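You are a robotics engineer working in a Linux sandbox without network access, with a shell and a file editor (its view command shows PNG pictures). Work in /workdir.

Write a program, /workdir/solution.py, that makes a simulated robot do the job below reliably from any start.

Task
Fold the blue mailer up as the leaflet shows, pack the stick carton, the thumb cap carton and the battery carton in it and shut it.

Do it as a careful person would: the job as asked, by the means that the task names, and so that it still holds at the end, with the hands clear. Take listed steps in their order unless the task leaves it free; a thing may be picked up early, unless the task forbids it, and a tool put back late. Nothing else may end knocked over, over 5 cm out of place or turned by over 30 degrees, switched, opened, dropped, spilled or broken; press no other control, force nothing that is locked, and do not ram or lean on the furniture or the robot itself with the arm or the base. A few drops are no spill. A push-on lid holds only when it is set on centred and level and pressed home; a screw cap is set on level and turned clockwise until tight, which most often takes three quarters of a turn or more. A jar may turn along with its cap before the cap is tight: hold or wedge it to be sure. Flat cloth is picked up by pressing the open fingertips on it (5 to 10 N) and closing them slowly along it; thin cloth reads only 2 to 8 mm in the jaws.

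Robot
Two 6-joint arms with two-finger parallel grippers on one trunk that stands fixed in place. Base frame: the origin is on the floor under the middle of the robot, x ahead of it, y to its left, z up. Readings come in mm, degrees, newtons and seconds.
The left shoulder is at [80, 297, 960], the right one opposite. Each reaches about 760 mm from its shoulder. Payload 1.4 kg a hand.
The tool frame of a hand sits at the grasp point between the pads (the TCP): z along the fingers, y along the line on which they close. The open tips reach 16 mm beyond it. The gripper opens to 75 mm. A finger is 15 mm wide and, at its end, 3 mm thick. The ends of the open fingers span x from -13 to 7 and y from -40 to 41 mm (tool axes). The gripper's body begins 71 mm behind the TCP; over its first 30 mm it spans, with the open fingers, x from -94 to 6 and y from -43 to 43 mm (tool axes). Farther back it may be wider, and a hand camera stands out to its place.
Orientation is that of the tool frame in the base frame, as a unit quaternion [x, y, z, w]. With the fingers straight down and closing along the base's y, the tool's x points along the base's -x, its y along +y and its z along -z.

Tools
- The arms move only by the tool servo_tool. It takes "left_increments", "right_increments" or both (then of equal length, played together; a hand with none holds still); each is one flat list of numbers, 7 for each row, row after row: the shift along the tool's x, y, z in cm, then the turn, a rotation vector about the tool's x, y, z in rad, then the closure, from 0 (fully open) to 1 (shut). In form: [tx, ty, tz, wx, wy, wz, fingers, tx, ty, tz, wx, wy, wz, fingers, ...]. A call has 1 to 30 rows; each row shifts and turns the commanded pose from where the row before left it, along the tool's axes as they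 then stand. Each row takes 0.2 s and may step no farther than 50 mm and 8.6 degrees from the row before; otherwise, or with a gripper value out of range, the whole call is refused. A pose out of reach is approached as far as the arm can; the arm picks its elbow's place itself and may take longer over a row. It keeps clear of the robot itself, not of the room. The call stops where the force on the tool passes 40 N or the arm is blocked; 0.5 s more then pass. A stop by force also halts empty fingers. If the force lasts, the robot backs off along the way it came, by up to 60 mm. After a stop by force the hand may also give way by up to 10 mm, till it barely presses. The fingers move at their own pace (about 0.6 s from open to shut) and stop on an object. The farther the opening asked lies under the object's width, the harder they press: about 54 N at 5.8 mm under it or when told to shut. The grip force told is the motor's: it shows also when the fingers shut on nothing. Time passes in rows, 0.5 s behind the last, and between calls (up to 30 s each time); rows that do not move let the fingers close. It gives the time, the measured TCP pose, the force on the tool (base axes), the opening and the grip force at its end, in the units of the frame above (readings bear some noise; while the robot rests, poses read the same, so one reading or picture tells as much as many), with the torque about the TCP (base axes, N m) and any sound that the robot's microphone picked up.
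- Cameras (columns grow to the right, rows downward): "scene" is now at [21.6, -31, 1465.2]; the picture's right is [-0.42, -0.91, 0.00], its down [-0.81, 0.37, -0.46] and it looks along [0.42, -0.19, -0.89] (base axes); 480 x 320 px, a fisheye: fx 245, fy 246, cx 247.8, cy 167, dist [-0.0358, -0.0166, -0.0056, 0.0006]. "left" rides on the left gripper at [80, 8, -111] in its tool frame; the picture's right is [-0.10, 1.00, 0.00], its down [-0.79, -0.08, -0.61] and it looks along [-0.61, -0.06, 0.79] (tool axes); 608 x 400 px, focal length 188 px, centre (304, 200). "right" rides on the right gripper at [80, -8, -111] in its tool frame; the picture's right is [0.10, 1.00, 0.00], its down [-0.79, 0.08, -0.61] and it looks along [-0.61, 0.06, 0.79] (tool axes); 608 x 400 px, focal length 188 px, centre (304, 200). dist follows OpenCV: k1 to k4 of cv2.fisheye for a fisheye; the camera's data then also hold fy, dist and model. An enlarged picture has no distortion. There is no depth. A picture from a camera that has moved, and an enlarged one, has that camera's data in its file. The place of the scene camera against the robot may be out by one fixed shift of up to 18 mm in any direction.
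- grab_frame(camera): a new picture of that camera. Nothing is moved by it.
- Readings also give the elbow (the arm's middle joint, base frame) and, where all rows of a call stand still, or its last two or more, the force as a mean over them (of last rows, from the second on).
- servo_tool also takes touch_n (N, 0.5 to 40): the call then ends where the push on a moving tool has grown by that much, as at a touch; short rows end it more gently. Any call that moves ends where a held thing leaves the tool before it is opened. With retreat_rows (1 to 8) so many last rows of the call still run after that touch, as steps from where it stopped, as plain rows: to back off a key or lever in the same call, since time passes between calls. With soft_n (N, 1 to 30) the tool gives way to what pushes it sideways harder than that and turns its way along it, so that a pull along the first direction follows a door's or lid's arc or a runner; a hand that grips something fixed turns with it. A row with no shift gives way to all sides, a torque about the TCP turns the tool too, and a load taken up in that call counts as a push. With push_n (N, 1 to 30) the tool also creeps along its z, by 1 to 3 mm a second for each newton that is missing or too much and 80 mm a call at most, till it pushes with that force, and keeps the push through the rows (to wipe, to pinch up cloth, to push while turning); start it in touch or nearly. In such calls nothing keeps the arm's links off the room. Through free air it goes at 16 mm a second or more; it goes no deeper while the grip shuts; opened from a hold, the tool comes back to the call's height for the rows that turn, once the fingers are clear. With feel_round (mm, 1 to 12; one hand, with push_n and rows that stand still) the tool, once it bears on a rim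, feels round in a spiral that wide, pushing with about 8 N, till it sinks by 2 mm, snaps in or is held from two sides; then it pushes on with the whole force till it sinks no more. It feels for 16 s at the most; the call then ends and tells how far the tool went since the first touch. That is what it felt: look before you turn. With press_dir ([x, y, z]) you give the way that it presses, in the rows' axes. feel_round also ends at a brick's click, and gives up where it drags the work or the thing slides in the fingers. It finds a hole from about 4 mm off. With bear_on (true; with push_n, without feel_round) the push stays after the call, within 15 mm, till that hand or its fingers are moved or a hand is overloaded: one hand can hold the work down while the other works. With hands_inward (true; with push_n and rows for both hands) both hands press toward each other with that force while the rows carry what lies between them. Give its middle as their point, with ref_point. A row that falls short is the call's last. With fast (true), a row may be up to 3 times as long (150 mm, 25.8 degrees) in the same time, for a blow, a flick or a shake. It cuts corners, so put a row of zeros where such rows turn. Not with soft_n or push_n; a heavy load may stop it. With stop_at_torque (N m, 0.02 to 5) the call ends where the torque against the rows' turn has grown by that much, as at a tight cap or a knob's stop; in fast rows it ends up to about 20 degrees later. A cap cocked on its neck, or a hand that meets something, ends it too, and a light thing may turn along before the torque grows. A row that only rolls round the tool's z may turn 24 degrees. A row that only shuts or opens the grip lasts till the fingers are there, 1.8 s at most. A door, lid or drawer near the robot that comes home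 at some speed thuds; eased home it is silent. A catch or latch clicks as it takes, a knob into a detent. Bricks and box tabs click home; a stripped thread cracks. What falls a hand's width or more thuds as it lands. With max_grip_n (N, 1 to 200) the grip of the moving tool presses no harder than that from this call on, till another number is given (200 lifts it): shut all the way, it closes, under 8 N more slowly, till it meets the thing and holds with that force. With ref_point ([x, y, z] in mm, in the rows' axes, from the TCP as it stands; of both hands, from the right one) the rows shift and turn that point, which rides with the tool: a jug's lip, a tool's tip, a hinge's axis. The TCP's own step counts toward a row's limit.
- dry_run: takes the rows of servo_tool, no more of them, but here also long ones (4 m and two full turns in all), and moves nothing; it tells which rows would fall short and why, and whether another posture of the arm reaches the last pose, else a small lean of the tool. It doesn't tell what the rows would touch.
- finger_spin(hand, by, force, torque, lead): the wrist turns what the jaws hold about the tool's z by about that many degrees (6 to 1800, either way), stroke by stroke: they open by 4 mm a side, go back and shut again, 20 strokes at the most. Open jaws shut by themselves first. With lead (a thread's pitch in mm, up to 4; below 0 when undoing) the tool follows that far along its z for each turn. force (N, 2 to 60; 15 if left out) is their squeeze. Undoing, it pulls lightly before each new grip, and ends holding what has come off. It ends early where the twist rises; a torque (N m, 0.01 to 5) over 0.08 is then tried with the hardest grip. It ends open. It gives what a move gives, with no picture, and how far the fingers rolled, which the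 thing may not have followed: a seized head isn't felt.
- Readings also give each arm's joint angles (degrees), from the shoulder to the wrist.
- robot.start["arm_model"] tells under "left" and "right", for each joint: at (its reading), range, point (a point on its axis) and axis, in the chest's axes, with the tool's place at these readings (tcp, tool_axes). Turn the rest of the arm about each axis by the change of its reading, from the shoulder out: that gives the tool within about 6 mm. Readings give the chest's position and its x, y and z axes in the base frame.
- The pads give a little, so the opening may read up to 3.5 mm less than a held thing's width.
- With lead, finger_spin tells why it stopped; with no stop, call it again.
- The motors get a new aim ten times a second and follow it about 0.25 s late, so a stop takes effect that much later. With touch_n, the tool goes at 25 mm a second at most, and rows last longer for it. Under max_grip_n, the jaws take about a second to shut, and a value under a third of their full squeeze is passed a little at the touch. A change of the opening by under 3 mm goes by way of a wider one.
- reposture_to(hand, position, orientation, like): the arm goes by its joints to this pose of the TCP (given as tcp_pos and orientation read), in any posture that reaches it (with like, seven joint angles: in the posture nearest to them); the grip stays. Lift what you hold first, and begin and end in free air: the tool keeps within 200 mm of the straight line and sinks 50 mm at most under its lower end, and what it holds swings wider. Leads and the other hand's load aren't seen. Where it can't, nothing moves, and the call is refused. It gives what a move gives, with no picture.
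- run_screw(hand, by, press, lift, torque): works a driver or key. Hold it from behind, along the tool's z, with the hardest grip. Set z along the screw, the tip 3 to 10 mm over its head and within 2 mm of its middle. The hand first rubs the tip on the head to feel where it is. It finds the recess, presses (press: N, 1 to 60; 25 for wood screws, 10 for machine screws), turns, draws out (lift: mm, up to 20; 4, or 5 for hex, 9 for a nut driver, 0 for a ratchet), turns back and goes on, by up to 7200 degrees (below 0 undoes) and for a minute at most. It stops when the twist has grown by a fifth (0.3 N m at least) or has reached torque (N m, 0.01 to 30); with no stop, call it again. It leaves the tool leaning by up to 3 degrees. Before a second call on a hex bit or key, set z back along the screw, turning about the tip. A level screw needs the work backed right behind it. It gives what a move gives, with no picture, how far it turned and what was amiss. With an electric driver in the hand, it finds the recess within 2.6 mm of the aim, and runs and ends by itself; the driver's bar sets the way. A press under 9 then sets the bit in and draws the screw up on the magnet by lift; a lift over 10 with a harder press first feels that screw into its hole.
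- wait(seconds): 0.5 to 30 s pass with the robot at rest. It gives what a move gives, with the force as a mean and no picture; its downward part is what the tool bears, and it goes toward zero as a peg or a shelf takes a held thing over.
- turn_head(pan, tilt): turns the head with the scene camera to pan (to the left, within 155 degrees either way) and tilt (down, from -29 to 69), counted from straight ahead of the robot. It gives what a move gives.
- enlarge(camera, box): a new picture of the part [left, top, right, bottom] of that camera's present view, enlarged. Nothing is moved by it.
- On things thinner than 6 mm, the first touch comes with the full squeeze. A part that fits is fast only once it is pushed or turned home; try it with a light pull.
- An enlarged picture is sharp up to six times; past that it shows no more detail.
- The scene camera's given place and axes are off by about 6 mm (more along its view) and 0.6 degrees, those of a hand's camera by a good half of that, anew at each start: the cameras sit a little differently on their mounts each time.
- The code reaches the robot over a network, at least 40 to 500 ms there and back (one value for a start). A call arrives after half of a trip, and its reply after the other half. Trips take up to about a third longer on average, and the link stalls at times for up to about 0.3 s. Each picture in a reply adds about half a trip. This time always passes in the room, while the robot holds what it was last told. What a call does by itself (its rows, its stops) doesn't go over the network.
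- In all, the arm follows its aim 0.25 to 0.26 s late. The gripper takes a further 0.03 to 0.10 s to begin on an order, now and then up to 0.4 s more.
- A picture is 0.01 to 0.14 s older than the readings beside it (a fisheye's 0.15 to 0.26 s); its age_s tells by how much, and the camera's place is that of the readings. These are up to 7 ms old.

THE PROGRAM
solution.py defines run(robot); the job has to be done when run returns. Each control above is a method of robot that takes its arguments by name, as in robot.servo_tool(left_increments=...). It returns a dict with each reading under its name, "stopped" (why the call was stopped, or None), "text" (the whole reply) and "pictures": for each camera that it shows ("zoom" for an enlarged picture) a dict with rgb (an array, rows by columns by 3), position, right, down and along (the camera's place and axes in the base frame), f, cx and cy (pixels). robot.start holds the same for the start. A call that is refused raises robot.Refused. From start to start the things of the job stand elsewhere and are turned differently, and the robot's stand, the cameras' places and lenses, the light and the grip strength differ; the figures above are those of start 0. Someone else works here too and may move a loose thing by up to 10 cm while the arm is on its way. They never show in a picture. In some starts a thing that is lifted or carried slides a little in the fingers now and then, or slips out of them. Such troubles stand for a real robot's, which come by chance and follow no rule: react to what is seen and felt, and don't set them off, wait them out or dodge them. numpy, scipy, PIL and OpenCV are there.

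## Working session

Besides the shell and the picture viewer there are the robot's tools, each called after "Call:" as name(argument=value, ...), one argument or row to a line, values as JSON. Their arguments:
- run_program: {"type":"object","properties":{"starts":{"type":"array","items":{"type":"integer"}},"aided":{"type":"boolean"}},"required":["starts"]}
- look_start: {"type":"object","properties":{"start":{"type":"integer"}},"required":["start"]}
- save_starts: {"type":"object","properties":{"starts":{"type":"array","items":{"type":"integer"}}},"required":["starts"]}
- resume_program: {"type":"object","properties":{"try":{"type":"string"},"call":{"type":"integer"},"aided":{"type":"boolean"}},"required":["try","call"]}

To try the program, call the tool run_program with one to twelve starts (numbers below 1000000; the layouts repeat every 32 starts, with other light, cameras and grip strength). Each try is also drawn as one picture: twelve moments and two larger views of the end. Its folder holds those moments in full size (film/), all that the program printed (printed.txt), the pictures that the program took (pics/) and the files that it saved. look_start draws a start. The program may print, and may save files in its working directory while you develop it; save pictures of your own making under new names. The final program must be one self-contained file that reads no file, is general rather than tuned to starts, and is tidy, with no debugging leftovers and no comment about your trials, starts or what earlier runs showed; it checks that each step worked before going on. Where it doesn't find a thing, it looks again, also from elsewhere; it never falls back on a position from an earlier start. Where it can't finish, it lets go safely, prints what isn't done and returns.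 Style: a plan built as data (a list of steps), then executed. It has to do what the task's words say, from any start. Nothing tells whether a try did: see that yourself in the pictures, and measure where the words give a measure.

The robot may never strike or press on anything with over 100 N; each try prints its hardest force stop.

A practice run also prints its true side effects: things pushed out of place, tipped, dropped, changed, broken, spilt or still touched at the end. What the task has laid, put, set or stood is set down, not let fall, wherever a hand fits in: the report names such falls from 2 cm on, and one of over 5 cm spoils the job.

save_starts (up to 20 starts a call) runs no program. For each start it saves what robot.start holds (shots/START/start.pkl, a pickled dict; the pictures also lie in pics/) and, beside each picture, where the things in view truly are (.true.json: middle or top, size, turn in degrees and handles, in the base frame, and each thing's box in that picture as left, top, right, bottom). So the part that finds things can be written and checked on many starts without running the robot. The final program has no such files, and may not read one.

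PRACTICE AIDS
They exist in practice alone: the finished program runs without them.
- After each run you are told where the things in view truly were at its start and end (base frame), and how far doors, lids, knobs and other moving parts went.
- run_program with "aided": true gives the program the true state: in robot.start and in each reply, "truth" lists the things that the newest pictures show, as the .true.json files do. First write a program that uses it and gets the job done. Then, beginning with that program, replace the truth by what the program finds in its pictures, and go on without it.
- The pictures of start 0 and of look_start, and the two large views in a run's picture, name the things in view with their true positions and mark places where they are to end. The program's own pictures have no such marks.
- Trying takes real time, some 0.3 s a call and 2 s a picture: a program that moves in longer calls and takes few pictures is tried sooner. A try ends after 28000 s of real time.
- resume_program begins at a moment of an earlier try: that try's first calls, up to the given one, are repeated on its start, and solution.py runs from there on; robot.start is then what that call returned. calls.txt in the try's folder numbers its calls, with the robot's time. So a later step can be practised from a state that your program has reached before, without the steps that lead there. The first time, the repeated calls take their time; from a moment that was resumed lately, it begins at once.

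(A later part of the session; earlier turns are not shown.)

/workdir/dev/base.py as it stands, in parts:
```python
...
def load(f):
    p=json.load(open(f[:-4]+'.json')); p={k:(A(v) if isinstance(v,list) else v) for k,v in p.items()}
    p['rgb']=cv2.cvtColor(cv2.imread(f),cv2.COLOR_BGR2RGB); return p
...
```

```bash
cd /workdir; cat dev/dbg.py dev/xlib.py dev/x12.py
```

```text
import pickle,base64
np.set_printoptions(precision=1,suppress=True,linewidth=170)
def true_blank(truth):
    t=[t for t in truth if t['name']=='blue mailer'][0]
    return level_frame(*t['centre'][:2],740,t['yaw'])
def short(n): return ''.join(w[0] for w in n.split()[2:]).upper()+('id' if n.endswith('lid') else '')
def angles(truth,all=False):
    o=[];m=''
    for t in truth or []:
        if t['name']=='blue mailer': m=f"M({t['centre'][0]:.0f},{t['centre'][1]:.0f},{t['centre'][2]:.0f}) {t['yaw']:.0f} t{t['tilt']:.0f} "
        if 'now' in t and (all or abs(t['now'])>.5): o.append(short(t['name'])+f"={t['now']:.0f}")
    return m+' '.join(sorted(o))
def pack(o):
    if isinstance(o,dict): return {k:pack(v) for k,v in o.items()}
    if isinstance(o,(list,tuple)): return type(o)(pack(v) for v in o)
    if type(o).__name__ in globals() and hasattr(o,'__dict__'): return {'@':type(o).__name__,**{k:pack(v) for k,v in vars(o).items() if k not in('robot','reply')}}
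    return o
def unpack(o):
    if isinstance(o,dict):
        d={k:unpack(v) for k,v in o.items() if k!='@'}
        if '@' in o: x=object.__new__(globals()[o['@']]); x.__dict__.update({'touch':TIP,'step':None} if o['@']=='Aim' else {}); x.__dict__.update(d); return x
        return d
    if isinstance(o,(list,tuple)): return type(o)(unpack(v) for v in o)
    return o
class Spy:
    def __init__(s,r): s.r=r; s.start=r.start; s.truth=r.start.get('truth'); s.n=0
    def __getattr__(s,k):
        def f(**kw):
            s.n+=1; r=getattr(s.r,k)(**kw); s.truth=r.get('truth',s.truth); KNOWN.update({short(t['name']):t['now'] for t in s.truth or [] if 'now' in t}); return r
        return f
STATE=None; KNOWN={}
def begin(robot,make):
    global SPY
    SPY=Spy(robot)
    if STATE is None: return make(SPY)
    d=pickle.loads(base64.b64decode(STATE)); j=unpack(d['job']); SPY.n=d['n']
    b=getattr(j,'body',j); b.robot=SPY; b.reply=robot.start; j.at_step=d['name']
    return j
def mark(j,name):
    pickle.dump(dict(job=pack(j),n=SPY.n,name=name),open(f'st_{name}.pkl','wb')); print(f'## {name} call {SPY.n}',angles(SPY.truth))
def stat(j,tag,h=None,off=TIP):
    s=''
    if h:
        a=j.body.arms[h]; I=j.box.inverse()
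        s=f"tip{I(a.tool(off))} aim{I(a.aim.tool(off))} F{I.R@a.force} w{a.opening:.0f}"
    print(tag,s,angles(SPY.truth))
def shot(j,p=(0,0,40),r=190): j.body.close_up(j.box(p),r)
FAKE=False
def need(n,lo):
    v=[KNOWN.get(n,999)]
    assert FAKE or (v and v[0]>lo),(n,v)
def best(j,hand,make,options,good=18):
    sc=[(min(good,j.body.arms[hand].margin(make(*o[1:])))-o[0],o) for o in options]
    s,o=max(sc,key=lambda t:t[0]); print('   choose',o,round(s+o[0],1))
    if s+o[0]<0: raise Failed('reach')
    return o[1:]
def padR(az,tilt,side,swing):
    z=lean(az,tilt); R=tool_axes(z,turn(Z*(az+90*side))@X); return R@turn(Y*swing)
def TT(j,hinge,az):
    hinge=vec(hinge,1.5); d=lean(az,90)
    def T(R,a,r,Fr=0,Fz=0,g=75,h=1.5,Ft=0):
        u=-d*cos(a)+Z*sin(a); n=-d*sin(a)-Z*cos(a)
        return j.aim(hinge+r*u+h*n,R,g,-Fr*u-Fz*Z-Ft*n,lower_pad(R,g))
    return T
def hold(j,hand,p,R,F=15):
    p=vec(p,3)
    j.move(**{hand:[j.aim(p+Z*60,R),j.aim(p+Z*12,R),j.aim(p,R,0,(0,0,-2)).slowly(),j.aim(p,R,0,(0,0,-F))]})
def pinch(j,hinge,az,a,r,side,swing=0,g=0,F=(0,0,0),h=0):
    "fingers along the flap (angle a) pointing at its crease; TCP at radius r"
    d=lean(az,90); u=-d*cos(a)+Z*sin(a); n=-d*sin(a)-Z*cos(a)
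    R=tool_axes(-u,side*np.cross(Z,d))@turn(Y*swing)
    return j.aim(vec(hinge,1.5)+r*u+h*n,R,g,F,(0,0,0))
def tstat(j,tag,h):
    a=j.body.arms[h]; I=j.box.inverse(); t=I@a.tool; m=I@a.aim.tool
    print(tag,f"tcp{t.p} d{t.p-m.p} rot{turn_of(t.R@m.R.T)} F{I.R@a.force} w{a.opening:.1f}",angles(SPY.truth))
def dry(j,hand,frames):
    c=j.body.arms[hand].command; rows=[]
    for f in frames:
        s=c.inverse()@f; rows+=[*s.p/10,*np.radians(turn_of(s.R)),1]; c=f
    return j.body.robot.dry_run(**{hand+'_increments':[float(v) for v in rows]})
def span(j,hand,hinge,az,L,tops,N=15,P=10,gap=4):
    b=j.body; mv=lambda w,**k:j.move(**{hand:w},**k); d=lean(az,90); ax=np.cross(Z,d)
    def A(a,side,swing,g=75,N=0,dz=0,w=75):
        R=tool_axes(-Z,side*ax)@turn(Y*swing); R=turn(ax*(a-2.3))@R
        inner=vec(0,np.sign(R[:,1]@(turn(ax*a)@d))*w/2,16)
        return j.aim(vec(hinge,3+dz)+d*(w-L-(gap if w==75 else 0)),R,g,(0,0,-N),inner)
    side,swing=best(j,hand,lambda s,w:[A(a,s,w) for a in (0,tops[-1])],[(abs(s)*.5,sd,s) for sd in (1,-1) for s in range(-30,31,10)])
    S=lambda a,*r,**k:A(a,side,swing,*r,**k)
    mv(b.swing(hand,S(0,dz=70))+[S(0,dz=12),S(0,N=2).slowly(),S(-1,N=N),S(-1,N=N)]); tstat(j,'down',hand)
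    w=L-1
    mv([S(-1,0,N,w=w)]*6,grip=P); tstat(j,'shut',hand)
    last=0
    for top in tops:
        mv([S(a,0,N,w=w) for a in range(last+5,top+1,5)]); tstat(j,f'to {top}',hand); last=top
    shot(j,vec(hinge,30),110)
    mv([S(top,75,3,w=w),S(top,75,0,w=w),S(top,75,0,w=w),S(top-15,dz=30),S(0,dz=70)],grip=200); shot(j); tstat(j,'away',hand)
def curl(j,hand,hinge,az,L,top,only=0,N=15,P=10,gap=4,stroke=55,swings=range(-40,41,10)):
    b=j.body; mv=lambda w,**k:j.move(**{hand:w},**k); d=lean(az,90); ax=np.cross(Z,d); arm=b.arms[hand]
    def A(a,side,swing,g=75,N=0,dz=0,w=75,off=0,r=0):
        R=turn(ax*a)@tool_axes(-Z,side*ax)@turn(Y*swing)
        inner=vec(0,np.sign(R[:,1]@(turn(ax*a)@d))*w/2,16)
        return j.aim(vec(hinge,3+dz)+d*off+turn(ax*a)@Z*r,R,g,(0,0,-N),inner)
    side,swing=best(j,hand,lambda s,w:[A(a,s,w) for a in (0,stroke)]+[A(top-90,s,w,w=3,r=L-30)]*(not only),[(abs(s)*.3,sd,s) for sd in (1,-1) for s in swings],10)
    S=lambda a,*r,**k:A(a,side,swing,*r,**k)
    o=75-L-gap
    mv(b.swing(hand,S(0,dz=70,off=o))+[S(0,dz=12,off=o),S(-2.3,N=2,off=o).slowly(),S(-3,N=N,off=o),S(-3,N=N,off=o)]+[S(-3,0,N,w=L-1)]*6+[S(a,0,N,w=L-1) for a in range(0,stroke+1,5)],grip=P); tstat(j,'span',hand)
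    mv([S(stroke,75,8)]*2+[S(a,75,8) for a in range(stroke,-1,-5)]+[S(0,75,8)]); tstat(j,'back',hand)
    w=L*cos(25)
    mv([S(0,0,N,w=w)]*6); tstat(j,'hook',hand); w=arm.opening
    mv([S(a,0,N,w=w) for a in range(0,stroke+1,5)]); tstat(j,'stroke',hand)
    mv([S(stroke,75,8)]*2+[S(a,75,8) for a in range(stroke,-1,-5)]+[S(0,75,8)]); tstat(j,'back',hand)
    if only: mv([S(0,75,0),S(0,75,0,dz=70)],grip=200); return
    mv([S(0,g,8,w=g).slowly(3) for g in (60,50,40,30,20,10)]+[S(0,0,8,w=3)]*3,grip=200); tstat(j,'pinch',hand)
    mv([S(a,0,8,w=3) for a in range(0,top-89,5)]); tstat(j,'top',hand); shot(j,vec(hinge,30),130)
    mv([S(a,0,3,w=3) for a in range(top-90,-6,-5)]+[S(-10,40,0,w=20,dz=5)]*3+[S(-10,40,0,w=20,dz=90)]); shot(j); tstat(j,'free',hand)
def lift(j,hand,hinge,az,L,strokes=(55,),N=13,P=6,gap=4,swings=range(-30,31,10),sides=(1,-1),skew=0):
    b=j.body; mv=lambda w,**k:j.move(**{hand:w},**k); d=lean(az,90); ax=np.cross(Z,d); arm=b.arms[hand]; G=min(75,L+gap+2)
    def A(a,side,swing,g=G,N=0,dz=0,w=G,off=0,T=0):
        R=turn(ax*a)@turn(Z*skew)@tool_axes(-Z,side*ax)@turn(Y*swing)
        inner=vec(-7*np.sign(swing)*min(1,abs(swing)/10),np.sign(R[:,1]@(turn(ax*a)@d))*w/2,16)
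        return j.aim(vec(hinge,3+dz)+d*off,R,g,T*d-N*Z,inner)
    side,swing=best(j,hand,lambda s,w:[A(a,s,w) for a in (0,max(strokes))],[(abs(s)*.3,sd,s) for sd in sides for s in swings],10)
    S=lambda a,*r,**k:A(a,side,swing,*r,**k)
    o=G-L-gap; a0=-np.degrees(3/G)-1.6
    mv(b.swing(hand,S(0,dz=70,off=o))+[S(0,dz=12,off=o),S(a0,N=2,off=o).slowly(),S(a0,N=N,off=o)]); tstat(j,'down',hand)
    for i,stroke in enumerate(strokes):
        w=L-1 if i==0 else L*cos(25); a0=a0*(i==0)
        mv([S(a0,(G+w-3)/2,N-3,w=w,T=2)]*2+[S(a0,w-3,N-3,w=w-3,T=2)]*3,grip=16); tstat(j,'near',hand)
        low=w-7
        mv([S(a0,low,N,w=w-2,T=1)]*2,grip=P); b.picture(hand); tstat(j,'shut',hand); w=max(arm.opening,w-8)
        mv([S(a,low,N,w=w) for a in (-3,-1.5,0,1.5,3,5,8,12)]); shot(j); tstat(j,'12',hand)
        if arm.opening<low+1 and 'BW' not in angles(SPY.truth): mv([S(0,G,0,dz=50)],grip=200); return False
        mv([S(a,0,N,w=w) for a in range(15,stroke+1,5)],grip=8); shot(j); tstat(j,'stroke',hand)
        if len(strokes)==1:
            mv([S(stroke,75,6)]*3+[S(stroke,75,0),S(stroke-10,75,0,dz=40),S(10,75,0,dz=110)],grip=200); return True
        mv([S(stroke,G,6)]*2+[S(a,G,6) for a in range(stroke,-1,-5)]+[S(0,G,6)])
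    mv([S(0,G,0),S(0,G,0,dz=70)],grip=200); return True
def park(j,hand): j.move(**{hand:j.body.swing(hand,park_aim(hand))},step=45)
def elastic(a): return np.radians(min(a,0.44*a+5.5))
def press(j,hand,H,F=22):
    "H(F,dz) -> aim"
    j.move(**{hand:j.body.swing(hand,H(dz=90))+[H(dz=12),H((0,0,-2)).slowly(),H((0,0,-F))]})
def hand_of(s): return 'right' if s>0 else 'left'
def HS(j,s): return lambda F=(0,0,0),dz=0: j.aim((150,-8,3+dz),turn(Y*36)@tool_axes(-Z,X),62,F,(6,0,15),s)
def unpress(j,hand,H): j.move(**{hand:[H(),H(),H(dz=10),H(dz=130)]})
def trim(j,hand,A,way,tries=3,most=6):
    arm=j.body.arms[hand]; add=0
    for i in range(tries):
        miss=(A.tool(A.touch)-arm.tool(A.touch))@(j.box.R@way)
        print(f'   miss {miss:.1f}')
        if miss<2: break
        add=min(most,add+0.15*miss); j.move(**{hand:[A.shifted(0,A.force+j.box.R@way*add)]})
def carry(j,a,b_,w=36,hand='right'):
    def C(c,g,dz=0,F=0):
        d=turn(Z*c[2])@X; out=vec(c[:2],0)-shoulder(hand)*(1,1,0)
        return Aim(Frame(vec(c[:2],740+20+dz),tool_axes(-Z,-d*np.sign(d@out))),g,(0,0,-F))
    mv=lambda w,**k:j.move(**{hand:w},**k)
    mv(j.body.swing(hand,C(a,65,90))+[C(a,65,25),C(a,65).slowly(8)]); mv([C(a,0)]*5,grip=15); print('grip',j.body.arms[hand].opening)
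    mv([C(a,0,70),C(b_,0,70),C(b_,0,10),C(b_,0,0,2).slowly()]+[C(b_,55)]*3+[C(b_,55,90)],grip=200)
def HB(j): return lambda F=(0,0,0),dz=0: j.aim((62,200,3+dz),turn(Z*-15)@turn(Y*38)@tool_axes(-Z,X),12,F,(6,0,15))
def PF(j):
    R0=turn(Y*-28)@tool_axes(-Z,-X); sg=np.sign(R0[1,1])
    def P(a,g=56,phi=0,F=(0,0,0),h=0):
        t=np.interp(phi,(80,150),(0,TILT))
        top=vec(-40,51.5-103*cos(phi)-70*cos(a-t)-1.5-h,1.5+103*sin(phi)+70*sin(a-t))
        return j.aim(top,turn(X*t)@R0,g,F,(0,-sg*max(g,3)/2,-6))
    return P
TILT=8
def close_in(j,aims,mask=(1,1,0),tries=4,tol=3):
    off={h:np.zeros(3) for h in aims}
    for _ in range(tries):
        miss={h:(a.tool(a.touch)-j.body.arms[h].tool(a.touch))*mask for h,a in aims.items()}; print('   miss',*miss.values())
        if max(map(np.linalg.norm,miss.values()))<tol: break
        for h in aims: off[h]=off[h]+0.9*miss[h]
        j.move(step=10,**{h:[a.shifted(off[h],a.force)] for h,a in aims.items()})
def drag(j,goal,N=7):
    b=j.body; start=j.box
    def D(s,share,N=N,dz=0,k=0):
        p=vec(110*s,0,3); way=goal(p)-start(p)
        j.box=start.toward(goal,share); a=j.aim((110,0,3+dz),turn(Y*25)@tool_axes(-Z,X),30,(0,0,-N),(5,0,15),s)
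        a.force=a.force+k*0.45*N*way/max(10,np.linalg.norm(way)); return a
    both=lambda f,**k:j.move(**{hand_of(s):f(s) for s in(1,-1)},**k)
    both(lambda s:b.swing(hand_of(s),D(s,0,0,80))+[D(s,0,0,80)]); both(lambda s:[D(s,0,0,12),D(s,0,1).slowly(),D(s,0),D(s,0)])
    both(lambda s:[D(s,0,k=1)]+[D(s,t,k=1) for t in np.linspace(0,1,6)]+[D(s,1,k=1)],step=12); close_in(j,{hand_of(s):D(s,1,k=1) for s in(1,-1)}); stat(j,'drag','left'); stat(j,'drag','right')
    both(lambda s:[D(s,1),D(s,1,0),D(s,1,0,10),D(s,1,0,80)]); j.box=true_blank(SPY.truth); stat(j,'dragged')
def catch(j):
    b=j.body; P=PF(j)
    press(j,'right',HB(j),13); print('lead',b.arms['right'].command.p-b.arms['right'].reading.p); stat(j,'hold','right')
    j.move(left=b.swing('left',P(24,h=10).shifted(Z*60))+[P(24,h=10),P(24).slowly()]+[P(25,F=(0,2,0)),P(28,F=(0,4,0))]+[P(a,F=(0,4,0)) for a in range(30,91,4)]); stat(j,'up','left')
    j.move(left=[P(90,g,F=(0,3,0)) for g in (40,30,20,10,0,0,0)]); tstat(j,'pinch','left'); assert b.arms['left'].opening>1 or FAKE
def tilt_base(j):
    b=j.body; P=PF(j); H=HB(j)
    def force(phi,k=1):
        Fn=(0.28*(elastic(phi)+np.radians(np.interp(phi,(0,50,90,150),(-42,8,25,45))))+np.interp(phi,(130,155),(0,.4)))/0.103
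        return vec(0,sin(phi),cos(phi))*Fn*k+vec(0,cos(phi),-sin(phi))*np.interp(phi,(0,20,60,110,150),(0,5,8,8,4))
    for lo,hi in((5,60),(65,110),(115,155)):
        j.move(left=[P(90,0,p,force(p)) for p in range(lo,hi+1,5)]); shot(j,(0,70,60),190); tstat(j,f'phi {hi}','left')
    j.move(left=[P(90,0,p,force(p,(p-90)/70)*np.interp(p,(95,120),(0.2,1))) for p in range(150,94,-5)]); tstat(j,'relaxed','left')
    j.move(right=[H(),H(),H(dz=8),H(dz=50),H(dz=150).shifted(j.box.R@vec(80,-60,0))]); tstat(j,'free','left'); park(j,'right')
    j.box=level_frame(385,57,740,-93)
    j.move(left=[P(90,0,p,(0,0,-2)) for p in range(90,-1,-5)]+[P(90,0,0,(0,0,-3))]); shot(j); tstat(j,'down','left')
    j.move(left=[P(90,50)]*2+[P(a) for a in (80,70,60,50,40,30)]+[P(30,h=8),P(30,h=8).shifted(Z*100)]); shot(j)
def back_wall(j,s):
    b=j.body; hand=hand_of(s); mv=lambda w:j.move(**{hand:w})
    def Q(a,F=0,x=45,h=0):
        u=vec(0,cos(a),sin(a)); n=vec(0,sin(a),-cos(a))
        p=vec(x,51.5,1.5)+56*u+(np.interp(a,(15,60,90,150),(5,7,8.5,5))+h)*n
        R=turn(Y*np.interp(a,(30,90,135),(68,62,30)))@tool_axes(-Z,-Y)
        return j.aim(p,R,0,-F*n-u*min(0.6*F,2.5),TIP,s)
    mv(b.swing(hand,Q(24,x=165).shifted(j.box.R@vec(20*s,-30,70)))+[Q(24,x=165),Q(24,x=110),Q(45,x=45).slowly(10)]); shot(j,(70*s,70,20),120); stat(j,'under',hand)
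    last=45
    for top in (70,110,155):
        A=list(range(last,top+1,5)); last=top
        F=[(0.3*min(elastic(a),np.radians(max(0,a-38))))/.056+np.interp(a,(110,155),(0,3)) for a in A]
        mv([Q(a,f) for a,f in zip(A,F)]); shot(j,(20*s,30,50),160); stat(j,f'to {top}',hand)
    trim(j,hand,Q(155,F[-1]),vec(0,-0.42,-0.9)); stat(j,'trim',hand)
    mv([Q(a,(a-90)/10) for a in range(150,89,-10)]+[Q(85,h=15),Q(85,h=15,x=165),Q(85,h=15,x=175).shifted(j.box.R@vec(20*s,-100,40))]); shot(j); stat(j,'free',hand)
def front_wall(j,s):
    b=j.body; hand=hand_of(s); mv=lambda w:j.move(**{hand:w})
    def Q(a,F=0,h=0):
        u=vec(0,-cos(a),sin(a)); n=vec(0,-sin(a),-cos(a)); o=vec(20,-51.5,1.5)
        p=o+55*u+(4.5+h)*n if a>=85 else o+70*u+vec(0,-7-h,-16)
        R=turn(X*np.interp(a,(40,80,130),(8,18,8)))@turn(Y*28)@tool_axes(-Z,X)
        return j.aim(p,R,0,-F*n-u*np.interp(a,(80,90,110,130),(0,1,1,-0.5)) if a>60 else Y*F,TIP,s)
    mv(b.swing(hand,Q(35,h=8).shifted(Z*90))+[Q(35,h=8),Q(35)]); stat(j,'at',hand)
    last=40
    for top in (90,155):
        A=list(range(last,top+1,5)); last=top
        F=[max(2.5,0.27*min(elastic(a),np.radians(max(0,a-35)))/.055)+np.interp(a,(130,155),(0,8)) for a in A]
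        mv([Q(a,f) for a,f in zip(A,F)]); shot(j,(0,-30,30),130); stat(j,f'to {top}',hand)
    trim(j,hand,Q(155,F[-1]),vec(0,0.42,-0.9)); stat(j,'trim',hand)
    mv([Q(a,(a-90)/10) for a in range(150,89,-10)]+[Q(85,h=15),Q(85,h=15).shifted(Z*80)]); shot(j); stat(j,'free',hand)
def ear(j,s,e,top=155):
    "e=-1 front, +1 back"
    b=j.body; h=hand_of(s)
    def Q(a,F=0,gap=0):
        u=vec(cos(a),-e*sin(a),0); n=vec(sin(a),e*cos(a),0)
        az=np.interp(a,(-30,60,150),(-5,-10,-35) if e>0 else (-35,-25,0))
        R=turn(Z*az)@turn(Y*50)@tool_axes(-Z,-Y)
        return j.aim(vec(85,51.5*e,18)+34*u+(np.interp(a,(0,90,150),(8,3,7))+gap)*n,R,0,-F*n,TIP,s)
    g=10 if e>0 else 22
    out=j.box.R@vec(50*s,-5,35)
    j.move(**{h:b.swing(h,Q(-30,gap=g).shifted(out+j.box.R@vec(20*s,-20,25)))+[Q(-30,gap=g).shifted(out),Q(-30,gap=g),Q(-30)]}); stat(j,'at',h)
    last=-20
    for t in (80,top):
        A=list(range(last,t+1,5)); last=t
        F=[0.1*elastic(a+25)/.034 for a in A]
        j.move(**{h:[Q(a,f) for a,f in zip(A,F)]}); shot(j,(70*s,0,40),120); stat(j,f'to {t}',h)
    j.move(**{h:[Q(a,(a-90)/20) for a in range(top-5,89,-10)]+[Q(85,gap=15),Q(85,gap=15).shifted(out*1.5)]}); shot(j); stat(j,'free',h)
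def front_ear(j,s,top=155):
    b=j.body; h=hand_of(s)
    def P(a,g=0,dz=0):
        R=turn(Z*a)@turn(Y*-np.interp(a,(30,90,150),(0,14,5)))@tool_axes(-Z,-X)
        return j.aim(vec(85,-51.5,48+dz)+turn(Z*a)@X*26,R,g,(0,0,0),TIP,s)
    j.move(**{h:b.swing(h,P(28,70,70))+[P(28,70,25),P(28,70).slowly(8)]+[P(28,g) for g in(50,30,15,0,0,0)]}); tstat(j,'pinch',h)
    j.move(**{h:[P(a) for a in range(30,top+1,5)]}); shot(j,(70*s,0,40),120); tstat(j,'top',h)
    j.move(**{h:[P(a) for a in range(top,89,-5)]+[P(90,20)]*2+[P(90,20,60)]}); shot(j); tstat(j,'free',h)
def run(robot):
    j=begin(robot,Job); b=j.body
    def done(n): j.box=level_frame(*true_blank(SPY.truth).p,heading(true_blank(SPY.truth).R[:,0])); mark(j,n); j.at_step=n
    if j.at_step=='lifted':
        park(j,'left'); carry(j,(354,-139,-106),(500,-280,0)); drag(j,level_frame(385,57,740,-98)); mark(j,'dragged'); park(j,'left'); catch(j); mark(j,'caught'); j.at_step='caught'
    if j.at_step=='caught':
        tilt_base(j); done('bw'); need('BW',70)
    if j.at_step=='bw':
        press(j,'left',HS(j,-1),22); front_wall(j,1); done('fw'); need('FW',70)
    if j.at_step=='fw':
        front_ear(j,1); ear(j,1,1); done('ears')
```

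```bash
cd /workdir; cat dev/p2_vision.py dev/p3_calib.py dev/fake.py dev/scan.py zs.sh last.sh; ls start0/pics runs | head -80
```

```text
# ------------------------------------------------------------------ vision

class View:
    """A picture with its camera."""

    def __init__(self, data, error):
        self.rgb, self.f = data["rgb"], data["f"]
        self.scale = vec(data["f"], data.get("fy", data["f"]))
        self.centre = vec(data["cx"], data["cy"])
        self.dist = data["dist"] if data.get("model") == "fisheye" else None
        axes = Rotation.from_matrix(np.column_stack([data["right"], data["down"], data["along"]])).as_matrix()
        self.stated = Frame(data["position"], axes)
        self.frame = error @ self.stated
        smooth = cv2.GaussianBlur(self.rgb.astype(np.float32), (0, 0), 0.7)
        self.blue = (smooth[..., 2] - smooth[..., 0]) / (smooth[..., 2] + smooth[..., 0] + 25)

    def project(self, points):
        c = (np.asarray(points, float) - self.frame.p) @ self.frame.R
        if self.dist is None:
            gain = 1 / np.maximum(c[..., 2:], 1e-3)
        else:
            r = np.linalg.norm(c[..., :2], axis=-1, keepdims=True) + 1e-9
            angle = np.arctan2(r, c[..., 2:])
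            gain = angle * np.polyval([*self.dist[::-1], 1], angle ** 2) / r
        return self.centre + self.scale * gain * c[..., :2]

    def sample(self, image, pixels):
        grid = (np.clip(pixels, -1e4, 1e4) - 0.5).astype(np.float32)
        return cv2.remap(image, grid[..., 0], grid[..., 1], cv2.INTER_LINEAR)


def blank_outline():
    """The right half of the flat blank's cut edges, the card on their left."""
    ear = [(128, 54.5), (132, 58), (132, 104), (107, 118.5), (85, 120), (85, 122.3)]
    front = [(0, -111.5), (7.4, -114.6), (10.5, -122.3)] + [(x, -y) for x, y in ear[::-1]]
    side = [(132, -53), (159.5, -53), (159.8, -48.5), (235, -45.5), (235, 45.5), (159.8, 48.5), (159.5, 53), (132, 53)]
    wing = [(76.7, 124.5), (88, 125.5), (100, 130), (112, 137.5), (125, 149.5), (138.5, 166), (138.5, 192.5),
            (76.7, 214), (76.7, 221.5), (72, 221.9)]
    tuck = [(50 + 22 * cos(a), 263.7 + 22 * sin(a)) for a in np.linspace(0, 90, 5)] + [(0, 285.7)]
    return [front, side, ear, wing + tuck]


def edge_samples(line, spacing=5):
    """Points along a polyline with their outward normals."""
    points, normals = [], []
    for a, b in zip(np.array(line[:-1], float), np.array(line[1:], float)):
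        length = np.linalg.norm(b - a)
        count = int(length / spacing) if length > 6 else 0
        for share in (np.arange(count) + 0.5) / max(count, 1):
            points.append([*(a + share * (b - a)), 3])
            normals.append([(b - a)[1] / length, (a - b)[0] / length, 0])
    return np.reshape(points, (-1, 3)), np.reshape(normals, (-1, 3))


def flat_edges():
    points, normals = (np.vstack(part) for part in zip(*map(edge_samples, blank_outline())))
    return np.vstack([points, points * (-1, 1, 1)]), np.vstack([normals, normals * (-1, 1, 1)])


def find_edges(view, points, normals, reach):
    """For each model point: its pixel, the outward direction, how far off blue meets wood, and if it does."""
    pixels = view.project(points)
    along = view.project(points + 0.5 * np.cross(Z, normals)) - pixels
    out = along[:, ::-1] * (1, -1) / (np.linalg.norm(along, axis=1, keepdims=True) + 1e-9)
    out *= np.sign(((view.project(points + 0.5 * normals) - pixels) * out).sum(1, keepdims=True))
    steps = np.arange(-reach - 3, reach + 3.01, 0.5)
    blue = view.sample(view.blue, pixels[:, None] + out[:, None] * steps[:, None])
    drop = (blue[:, 4:-8] - blue[:, 8:-4]) * (blue[:, :-12] > 0.12) * (blue[:, 12:] < -0.05)
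    drop *= 1 - 0.5 * (steps[6:-6] / reach) ** 2
    best = np.clip(drop.argmax(1), 1, drop.shape[1] - 2)
    before, peak, after = (drop[np.arange(len(best)), best + i] for i in (-1, 0, 1))
    fine = 0.25 * (before - after) / np.minimum(before - 2 * peak + after, -1e-3) * (before > 0) * (after > 0)
    ahead = (points - view.frame.p) @ view.frame.R[:, 2] > 20
    return pixels, out, steps[6:-6][best] + np.clip(fine, -0.5, 0.5), (peak > 0.1) & ahead


def fit_flat(view, blank, reaches=(45, 45, 30, 20, 12, 8, 5, 4, 3, 3)):
    """Lay the flat blank's outline on a picture: its frame, the fit's information and the edge points met."""
    points, normals = flat_edges()
    for reach in reaches:
        placed = blank(points)
        pixels, out, miss, found = find_edges(view, placed, normals @ blank.R.T, reach)
        if found.sum() < 20:
            return blank, np.zeros((6, 6)), 0
        moves = [axis for axis in np.eye(3)] + [np.cross(axis, placed - blank.p) / 100 for axis in np.eye(3)]
        J = np.column_stack([((view.project(placed + 0.1 * m) - pixels) * out).sum(1) * 10 for m in moves])
        change = np.zeros(6)
        for _ in range(6):
            weight = found / (1 + ((miss - J @ change) / max(0.5, reach / 6)) ** 2)
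            information = (J.T * weight) @ J
            change = np.linalg.solve(information + np.eye(6) * 0.003 * reach, (J.T * weight) @ miss)
        blank = Frame(blank.p + change[:3], turn(np.degrees(change[3:] / 100)) @ blank.R)
    return blank, information, int((found & (np.abs(miss - J @ change) < 1)).sum())


# ------------------------------------------------------------- calibration

ERROR_SPREAD = np.repeat([15, 1.2, 2.5, 2.5, 3.5, 0.35], 3)


def calibrate(arm, blank, shots):
    """Fit the arm's errors to where its camera saw the blank from several poses."""
    def misses(errors):
        terms = [errors / ERROR_SPREAD]
        for reading, seen, root in shots:
            expected = arm.true_tool(reading, errors) @ arm.mount_error(errors) @ seen
            terms.append(root @ vec(expected.p - blank.p, np.radians(turn_of(expected.R @ blank.R.T)) * 100))
        return np.concatenate(terms)
    arm.errors = least_squares(misses, arm.errors, x_scale=ERROR_SPREAD, loss="soft_l1", f_scale=2).x
    arm.aim = Aim(arm.true_tool(chain(arm.hand, arm.joints)[0], arm.errors), arm.aim.opening)


def sighting(body, hand, blank):
    """Where the hand's camera sees the blank, in the tool's axes, or None."""
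    arm, view = body.arms[hand], body.picture(hand)
    seen, information, count = fit_flat(view, blank)
    if count < 70:
        return None
    lever = np.eye(6)
    lever[:3, 3:] = np.cross(np.eye(3), arm.tool.p - blank.p).T / 100
    spread = np.linalg.inv(information / 2 + 1e-6 * np.eye(6))
    back = np.linalg.inv(lever)
    spread = spread + back @ np.diag([0.5] * 3 + [0.25] * 3) ** 2 @ back.T
    root = np.linalg.cholesky(np.linalg.inv(spread)).T
    return arm.reading, arm.reading.inverse() @ body.camera_error(hand).inverse() @ seen, root


def park_aim(hand, opening=0):
    return Aim(Frame((270, 400 * HANDS[hand], 970), tool_axes(-Z, -X)), opening)


def calibration_aims(arm, blank):
    """Poses over the blank, with many rolls and leans, from which the hand's camera sees it."""
    s = HANDS[arm.hand]
    for roll, azimuth, tilt in ((0, 0, 10), (-80, 90, 35), (-80, -90, 20), (0, 180, 15), (0, 0, 45),
                                (80, 90, 20), (80, -90, 35)):
        for back in np.arange(0, 1, 0.1):
            place = blank((0, 20, 90))
            place[:2] += back * (shoulder(arm.hand) - place)[:2] * 0.6
            out = heading(place - shoulder(arm.hand))
            R = tool_axes(lean(out + s * azimuth, tilt), turn(Z * (out + s * roll)) @ -X)
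            aim = Aim(Frame(place, R))
            if arm.margin([aim]) > 6:
                yield aim
                break


def calibrate_arm(body, hand, blank):
    arm, shots = body.arms[hand], []
    for aim in calibration_aims(arm, blank):
        body.move(**{hand: body.swing(hand, aim) + [aim]}, step=45)
        shot = sighting(body, hand, blank)
        if shot:
            shots.append(shot)
            calibrate(arm, blank, shots)
    body.move(**{hand: body.swing(hand, park_aim(hand))}, step=45)
    return shots


"""offline run of solution.py against a kinematic stub: prints out-of-reach rows and row counts"""
import sys,pickle,numpy as np,os
from scipy.spatial.transform import Rotation
src=open('/workdir/solution.py').read(); G={'__name__':'sol'}; exec(src,G)
Frame,turn=G['Frame'],G['turn']
class Fake:
    def __init__(s):
        s.start=pickle.load(open('/workdir/shots/11/start.pkl','rb')); s.n=0; s.job=None; s.w={'left':75,'right':75}
    def reply(s):
        r=dict(s.start); b=s.job.body; r['text']=''; r['stopped']=None
        for h,a in b.arms.items():
            t=G['chain'](h,a.joints)[0]
            r[h+'_tcp_pos']=t.p; r[h+'_orientation']=Rotation.from_matrix(t.R).as_quat(); r[h+'_grip_width']=a.aim.opening; r[h+'_wrist_force']=[0,0,0]
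        B=s.job.box; r['truth']=[dict(name='blue mailer',centre=list(B.p),yaw=G['heading'](B.R[:,0]),tilt=0)]
        r['pictures']=dict(r['pictures'],zoom=r['pictures']['scene'])
        return r
    def servo_tool(s,**k):
        s.n+=1
        if '-v' in sys.argv: print('   [call',s.n,{a:len(v)//7 for a,v in k.items() if 'incr' in a},']')
        return s.reply()
    def __getattr__(s,k): return lambda **kw: s.reply()
F=Fake()
ob=G['begin']
def begin(robot,make):
    j=ob(robot,make); F.job=j
    if 'BOX' in os.environ: x,y,w=eval(os.environ['BOX']); j.box=G['level_frame'](x,y,740,w-90)
    if 'AT' in os.environ: j.at_step=os.environ['AT']
    pass; G['SPY'].truth=F.reply()['truth']; return j
G['begin']=begin
LOW={}
def mark(j,n): print('##',n,{k:round(v) for k,v in LOW.items()}); LOW.clear()
G['mark']=mark
orows=G['Arm'].rows_to; cnt={'left':0,'right':0}
def rows_to(a,aim):
    r=orows(a,aim); m=G['solve_joints'](a.hand,a.command)[1]; c=G['chest_clearance'](a.command); cnt[a.hand]+=len(r)
    for k,v in((a.hand[0]+'m',m),(a.hand[0]+'c',c)): LOW[k]=min(LOW.get(k,99),v)
    if min(m,c)<3: print(f'   !! {a.hand} margin {m:.0f} chest {c:.0f} at',F.job.box.inverse()(aim.tool.p),'q',G['solve_joints'](a.hand,a.command)[0].round())
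    if '-r' in sys.argv: print('      row',cnt[a.hand],a.hand,F.job.box.inverse()(aim.tool(aim.touch)),aim.opening,aim.force)
    return r
G['Arm'].rows_to=rows_to
def balls(a):
    t,P,A=G['chain'](a.hand,a.joints); w=a.aim.opening/2
    L=[((0,s*w,z),r) for s in(1,-1) for z,r in((12,5),(-10,10))]+[((x,s*(w+12),z),r) for s in(1,-1) for x,z,r in((-5,-35,14),(-35,-35,14),(-8,-58,16),(-45,-58,16),(-80,-60,14))]
    L+=[((x,y,-88),20) for x in(-12,-45,-76) for y in(-25,25)]+[((-44,0,z),34) for z in(-120,-150,-180)]+[((88,0,-124),24),((45,0,-135),10)]
    C=[t(p) for p,r in L]+[P[4],P[3],(P[3]+P[4])/2]+[P[2]+(P[3]-P[2])*k for k in(0,.2,.4,.6,.8)]; R=[r for p,r in L]+[45,45,40]+[45]*5
    return np.array(C),np.array(R)
omove=G['Body'].move
def move(b,step=30,grip=None,**ways):
    import copy
    paths={h:b.arms[h].path(w,step) for h,w in ways.items()}; worst=(1e9,)
    for i in range(max(map(len,paths.values()))):
        S=[]
        for h,a in b.arms.items():
            c=copy.copy(a)
            if h in paths: c.aim=paths[h][min(i,len(paths[h])-1)]; c.joints=G['solve_joints'](h,c.aim.tool)[0]
            S.append(balls(c))
        D=np.linalg.norm(S[0][0][:,None]-S[1][0],axis=2)-S[0][1][:,None]-S[1][1]
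        worst=min(worst,(D.min(),i,np.unravel_index(D.argmin(),D.shape)))
    if worst[0]<25: print(f'   !! arms {worst[0]:.0f} mm at row {worst[1]} balls',[int(v) for v in worst[2]])
    return omove(b,step,grip,**ways)
G['Body'].move=move
G['FAKE']=True; os.chdir('/tmp'); G['run'](F)
import glob,pickle,itertools
exec(''.join(open(f).read() for f in sorted(glob.glob('/workdir/dev/p[0-9]*'))))
class R0: start=pickle.load(open('/workdir/shots/11/start.pkl','rb'))
j=Job(R0)
def mg(hand,a):
    arm=j.body.arms[hand]; import copy; c=copy.copy(arm); c.rows_to(a); return min(arm.margin([a]),solve_joints(hand,c.command)[1])
BOXES=[(380,55,0),(380,130,0),(405,55,0),(405,130,0),(380,55,-15),(380,130,-15),(405,55,-15),(430,55,-15)]
def row(tag,hand,f):
    o=[]
    for x,y,w in BOXES: j.box=level_frame(x,y,740,w-90); r=f(); o.append(min(mg(hand,a) for a in (r if isinstance(r,list) else [r])))
    print(f'{tag:28s}',' '.join(f'{v:4.0f}' for v in o))
print(BOXES)
#!/bin/bash
cd /workdir; python3 mont.py m.png ${1:-4} ${2:-0.9} $(ls $(./last.sh)/pics/*zoom*.png | tail -${3:-12})
#!/bin/bash
ls -d /workdir/runs/* | tail -${1:-1} | head -1
runs:
002_start14
004_start14
005_start28
006_start18
007_start11
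008_start11
009_start11
010_start11
011_start11
012_start11
012_start29
013_start11
014_start11
015_start11
016_start11
017_start11
018_start11
019_start11
020_start11
021_start11
022_start11
023_start11
024_start11
025_start11
026_start11
027_start11
028_start11
029_start11
030_start11
031_start11
032_start11
033_start11
034_start11
035_start11
036_start11
037_start11
038_start11
039_start11
040_start11
041_start11
042_start11
043_start11
044_start11
045_start11
046_start11

start0/pics:
000_left.json
000_left.png
000_right.json
000_right.png
000_scene.json
000_scene.png
```

View /workdir/start0/pics/000_scene.png

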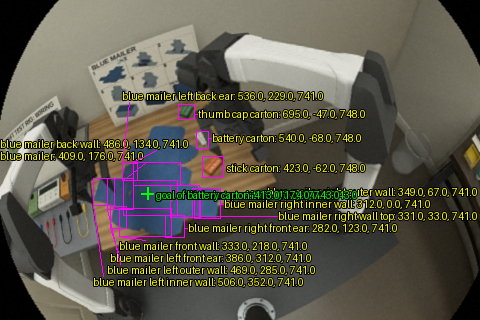

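```bash
cd /workdir; cat dev/x8.py dev/x9.py dev/x11.py; grep -h "##" runs/028*/printed.txt runs/031*/printed.txt runs/032*/printed.txt runs/044*/printed.txt; cat runs/028*/printed.txt | head -40; python3 - <<'P'
import json
t=json.load(open('shots/11/pics/000_scene.true.json'))
for x in t if isinstance(t,list) else t.get('things',t): 
    if 'mailer' in x['name'] and ('wall' not in x['name'] or 'front' in x['name'] or 'right inner' in x['name']) and 'left' not in x['name']: print({k:v for k,v in x.items() if k!='box'})
P
```

```text
def run(robot):
    j=begin(robot,Job); b=j.body
    j.box=true_blank(SPY.truth)
    hand='left'; mv=lambda w,**k:j.move(**{hand:w},**k)
    P=lambda a,side,swing,r=62,**k: pinch(j,(-10,-51.5),90,a,r,side,swing,**k)
    side,swing=best(j,hand,lambda s,w:[P(a,s,w) for a in (48,90,135)],[(abs(s)*.5,sd,s) for sd in (1,-1) for s in range(-40,31,10)])
    R=(j.box.inverse()@P(48,side,swing).tool).R
    T=TT(j,(-10,-51.5),90); off=lower_pad(R,50)
    U=lambda p: j.aim(p,R,50,touch=off)
    mv([U((-10,-135,60)),U((-10,-135,8)).slowly(12),U((-10,-105,6)).slowly(8)]); stat(j,'under',hand,off)
    mv([P(40,side,swing,g=30,h=-8).slowly(4),P(48,side,swing,g=0).slowly(4)]+[P(48,side,swing,g=0)]*3); shot(j); tstat(j,'pinch',hand)
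    D=(0,0,-7); last=48
    for top in (90,135):
        mv([P(a,side,swing,F=D) for a in range(last,top+1,5)]+[P(top,side,swing,F=D)]*2); shot(j); tstat(j,f'to {top}',hand); last=top
        print('torque',j.box.R.T@vec(b.reply['left_wrist_torque'])*100)
    mark(j,'p135')
    j.box=true_blank(SPY.truth)
    RR=tool_axes(lean(150,30),-Y); T=TT(j,(75,-51.5),90)
    def Q(a,h,F): 
        u=vec(0,-cos(a),sin(a)); n=vec(0,-sin(a),-cos(a)); return j.aim(vec(75,-51.5,1.5)+52*u+h*n,RR,0,(0,0,-F))
    print(b.arms['right'].margin([Q(130,3,0),Q(175,3,0)]))
    j.move(right=b.swing('right',Q(130,3,0).shifted(Z*70))+[Q(130,15,0),Q(130,3,4).slowly(),Q(130,3,10)]); shot(j); stat(j,'press','right')
    e=b.arms[hand].aim; mv([e.opened(15).shifted(0)]*3+[e.opened(15).shifted(-e.tool.R[:,2]*50),e.opened(15).shifted(-e.tool.R[:,2]*50+Z*50)]); shot(j); stat(j,'left off','right')
    e=b.arms[hand].aim; mv([e.shifted(vec(0,150,0))])
    for a in (145,160,175):
        j.move(right=[Q(a-10,3,10),Q(a-5,3,10),Q(a,3,10),Q(a,3,10)]); shot(j); stat(j,f'to {a}','right')
    j.move(right=[Q(178,3,18)]*2); shot(j); stat(j,'hard','right')
    j.move(right=[Q(a,3,4) for a in range(170,80,-10)]+[Q(70,15,0),Q(70,15,0).shifted(Z*80)]); shot(j); stat(j,'free','right')
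def curl(j,hand,hinge,az,L,top,N=15,P=10,gap=4,stroke=55,swings=range(-40,41,10)):
    b=j.body; mv=lambda w,**k:j.move(**{hand:w},**k); d=lean(az,90); ax=np.cross(Z,d); arm=b.arms[hand]
    def A(a,side,swing,g=75,N=0,dz=0,w=75,off=0,r=0):
        R=turn(ax*a)@tool_axes(-Z,side*ax)@turn(Y*swing)
        inner=vec(0,np.sign(R[:,1]@(turn(ax*a)@d))*w/2,16)
        return j.aim(vec(hinge,3+dz)+d*off+turn(ax*a)@Z*r,R,g,(0,0,-N),inner)
    side,swing=best(j,hand,lambda s,w:[A(a,s,w) for a in (0,stroke)]+[A(top-90,s,w,w=3,r=L-30)],[(abs(s)*.3,sd,s) for sd in (1,-1) for s in swings],10)
    S=lambda a,*r,**k:A(a,side,swing,*r,**k)
    o=75-L-gap
    mv(b.swing(hand,S(0,dz=70,off=o))+[S(0,dz=12,off=o),S(-2.3,N=2,off=o).slowly(),S(-3,N=N,off=o),S(-3,N=N,off=o)]+[S(-3,0,N,w=L-1)]*6+[S(a,0,N,w=L-1) for a in range(0,stroke+1,5)],grip=P); tstat(j,'span',hand)
    mv([S(stroke,75,8)]*2+[S(a,75,8) for a in range(stroke,-1,-5)]+[S(0,75,8)]); tstat(j,'back',hand)
    w=L*cos(25)
    mv([S(0,0,N,w=w)]*6); tstat(j,'hook',hand); w=arm.opening
    mv([S(a,0,N,w=w) for a in range(0,stroke+1,5)]); tstat(j,'stroke',hand)
    mv([S(stroke,75,8)]*2+[S(a,75,8) for a in range(stroke,-1,-5)]+[S(0,75,8)]); tstat(j,'back',hand)
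    mv([S(0,g,8,w=g).slowly(3) for g in (60,50,40,30,20,10)]+[S(0,0,8,w=3)]*3,grip=200); tstat(j,'pinch',hand)
    mv([S(a,0,8,w=3) for a in range(0,top-89,5)]); tstat(j,'top',hand); shot(j,vec(hinge,30),130)
    mv([S(a,0,3,w=3) for a in range(top-90,-6,-5)]+[S(-10,40,0,w=20,dz=5)]*3+[S(-10,40,0,w=20,dz=90)]); shot(j); tstat(j,'free',hand)
def run(robot):
    j=begin(robot,Job); b=j.body
    curl(j,'right',(164,-27),180,71,145); mark(j,'curl')
def run(robot):
    j=begin(robot,Job); b=j.body
    if j.at_step=='cal':
        lift(j,'left',(-30,-51.5),90,71,(50,50))
    if j.at_step in('cal','lifted'):
        park(j,'left')
        for hinge,L,skew,sw,P in (((77,50),72,-22,-20,12),((77,50),72,-22,-20,25)):
            if lift(j,'right',hinge,-90,L,(65,),sides=(1,),swings=(sw,),skew=skew,P=P,N=18,gap=min(4,74.9-L)): break
            j.box=true_blank(SPY.truth)
        shot(j); j.box=true_blank(SPY.truth); mark(j,'ear')
        if 'BW' not in angles(SPY.truth): return
    RH=turn(Z*-40)@turn(X*35)@tool_axes(-Z,-Y)
    H=lambda F=(0,0,0),dz=0: j.aim((-10,-28,3+dz),RH,50,F,(7,0,16))
    j.move(left=b.swing('left',H(dz=80))+[H(dz=12),H((0,0,-2)).slowly(),H((0,0,-22))]); stat(j,'hold','left')
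    def Q(a,F=0,x=None,h=0):
        u=vec(0,cos(a),sin(a)); n=vec(0,sin(a),-cos(a))
        x=np.interp(a,(20,45,70),(77,72,66)) if x is None else x
        p=vec(x,51.5,1.5)+np.interp(a,(30,80),(48,50))*u+(np.interp(a,(15,60,90,150),(5,7,8.5,5))+h)*n
        R=turn(Z*np.interp(a,(30,70),(0,2)))@turn(Y*np.interp(a,(30,90,135),(66,62,30)))@tool_axes(-Z,-Y)
        return j.aim(p,R,0,-F*n)
    j.move(right=b.swing('right',Q(18,x=155).shifted(Z*60))+[Q(18,x=155),Q(18).slowly(8)]); shot(j,(70,70,20),120); stat(j,'under','right')
    last=20
    for top in (40,60,90,120,155):
        A=list(range(last,top+1,5)); last=top
        F=[(0.25*min(elastic(a),np.radians(a-20))+0.02*cos(a))/.05+np.interp(a,(100,155),(0,6)) for a in A]
        j.move(right=[Q(a,f) for a,f in zip(A,F)],left=[H((0,0.5*f*sin(a),-22)) for a,f in zip(A,F)]); shot(j,(20,30,50),160); stat(j,f'to {top}','right')
    A=list(range(150,80,-10))
    j.move(right=[Q(a,(a-90)/10) for a in A]+[Q(85,h=15),Q(85,h=15,x=170)],left=[H((0,0,-15))]); shot(j); stat(j,'free','right')
    j.move(left=[H(),H(dz=100)]); park(j,'left'); park(j,'right'); shot(j); mark(j,'bw')
## curl call 45 M(408,52,742) -82 t0 RIW=51 ROW=1 RWT=21
## fw35 call 44 M(405,58,742) -82 t0 FW=33
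## fw call 63 M(406,58,742) -82 t0 FW=88 LFE=-23 RFE=-23
## lifted call 52 M(407,57,742) -82 t0 FW=31
## bw call 72 M(409,56,742) -82 t0 
## tilted call 73 M(385,60,742) -92 t0 LWT=2 RWT=1
## bw call 87 M(374,63,742) -96 t0 LBE=-2 LFE=1 LWT=3 RBE=9
## fw call 98 M(377,62,742) -95 t0 BW=41 FW=81 LBE=-2 LFE=-2 LLW=-1 LWT=3 RFE=-2
## ears call 111 M(377,62,742) -95 t0 LBE=-1 LFE=-2 LWT=2 RBE=3 RFE=80
   choose (6.0, 1, -20) 7.9
span tcp[171.7 -36.9  39.9] d[-0.1 -4.5 -0.4] rot[-0.9  0.1 -0.4] F[ 1.6 -0.7 14.7] w63.8 M(407,57,742) -83 t0 RIW=57 RWT=1
back tcp[208.3 -37.2  20.2] d[ 6.8 -4.7  2.2] rot[-0.9 -1.7  0.1] F[ 0.9  1.  11. ] w74.5 M(407,57,742) -82 t0 RIW=22 RWT=-1
hook tcp[203.5 -38.4  18.8] d[ 7.3 -5.9  0.7] rot[-1.  -1.9  0.3] F[ 2.2 -1.5 16.4] w64.6 M(406,55,742) -82 t0 RIW=21 RWT=-2
stroke tcp[171.  -37.1  39.1] d[ 0.8 -4.6  1.1] rot[-0.6 -0.3 -0.5] F[ 2.1 -1.  15.2] w61.2 M(406,56,742) -82 t0 RIW=74 RWT=1
back tcp[208.  -37.2  20.2] d[ 6.5 -4.7  2.1] rot[-0.5 -1.6  0.1] F[0.  1.2 9.4] w74.9 M(406,55,742) -82 t0 RIW=33
pinch tcp[175.5 -36.1  18.7] d[10.  -3.6  0.7] rot[-0.9 -2.1 -0. ] F[ 3.5 -2.1 10.3] w2.3 M(408,49,742) -82 t0 RIW=88 RWT=4
top tcp[156.7 -34.5  16.4] d[ 4.1 -2.   3.6] rot[-0.3 -0.5 -0.1] F[ 2.  -0.3  8.9] w2.3 M(408,49,742) -82 t0 RIW=93 RWT=53
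free tcp[177.7 -33.3 105.6] d[ 1.2 -0.8 -0.5] rot[-0. -0.  0.] F[-0.6  0.2 -1.6] w40.3 M(408,52,742) -82 t0 RIW=51 ROW=1 RWT=21
## curl call 45 M(408,52,742) -82 t0 RIW=51 ROW=1 RWT=21
{'name': 'blue mailer', 'centre': [407.0, 59.0, 741.0], 'size': [176.0, 103.0, 3.0], 'yaw': -83.0, 'tilt': 0, 'foot_top_z': [740.0, 743.0]}
{'name': 'blue mailer inside', 'top': [411.0, 59.0, 743.0], 'size': [132.0, 76.0], 'yaw': -83.0}
{'name': 'blue mailer front wall', 'centre': [321.0, 48.0, 741.0], 'moves': 'turns', 'axis': [-0.13, 0.99, 0.0], 'pivot': [356.0, 52.0, 741.0], 'now': 0.0, 'shut_open': [90.0, 0.0]}
{'name': 'blue mailer right front ear', 'centre': [336.0, -59.0, 741.0], 'handles': [[342.0, -75.0, 741.0]], 'moves': 'turns', 'axis': [-0.99, -0.13, 0.0], 'pivot': [331.0, -37.0, 741.0], 'now': -0.0, 'shut_open': [90.0, 0.0]}
{'name': 'blue mailer right inner wall', 'centre': [432.0, -140.0, 741.0], 'handles': [[436.0, -168.0, 741.0]], 'moves': 'turns', 'axis': [-0.99, -0.13, 0.0], 'pivot': [428.0, -106.0, 741.0], 'now': -0.0, 'shut_open': [90.0, 0.0]}
{'name': 'blue mailer right back ear', 'centre': [505.0, -37.0, 741.0], 'handles': [[504.0, -54.0, 741.0]], 'moves': 'turns', 'axis': [-0.99, -0.13, 0.0], 'pivot': [505.0, -14.0, 741.0], 'now': 0.0, 'shut_open': [90.0, 0.0]}
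```

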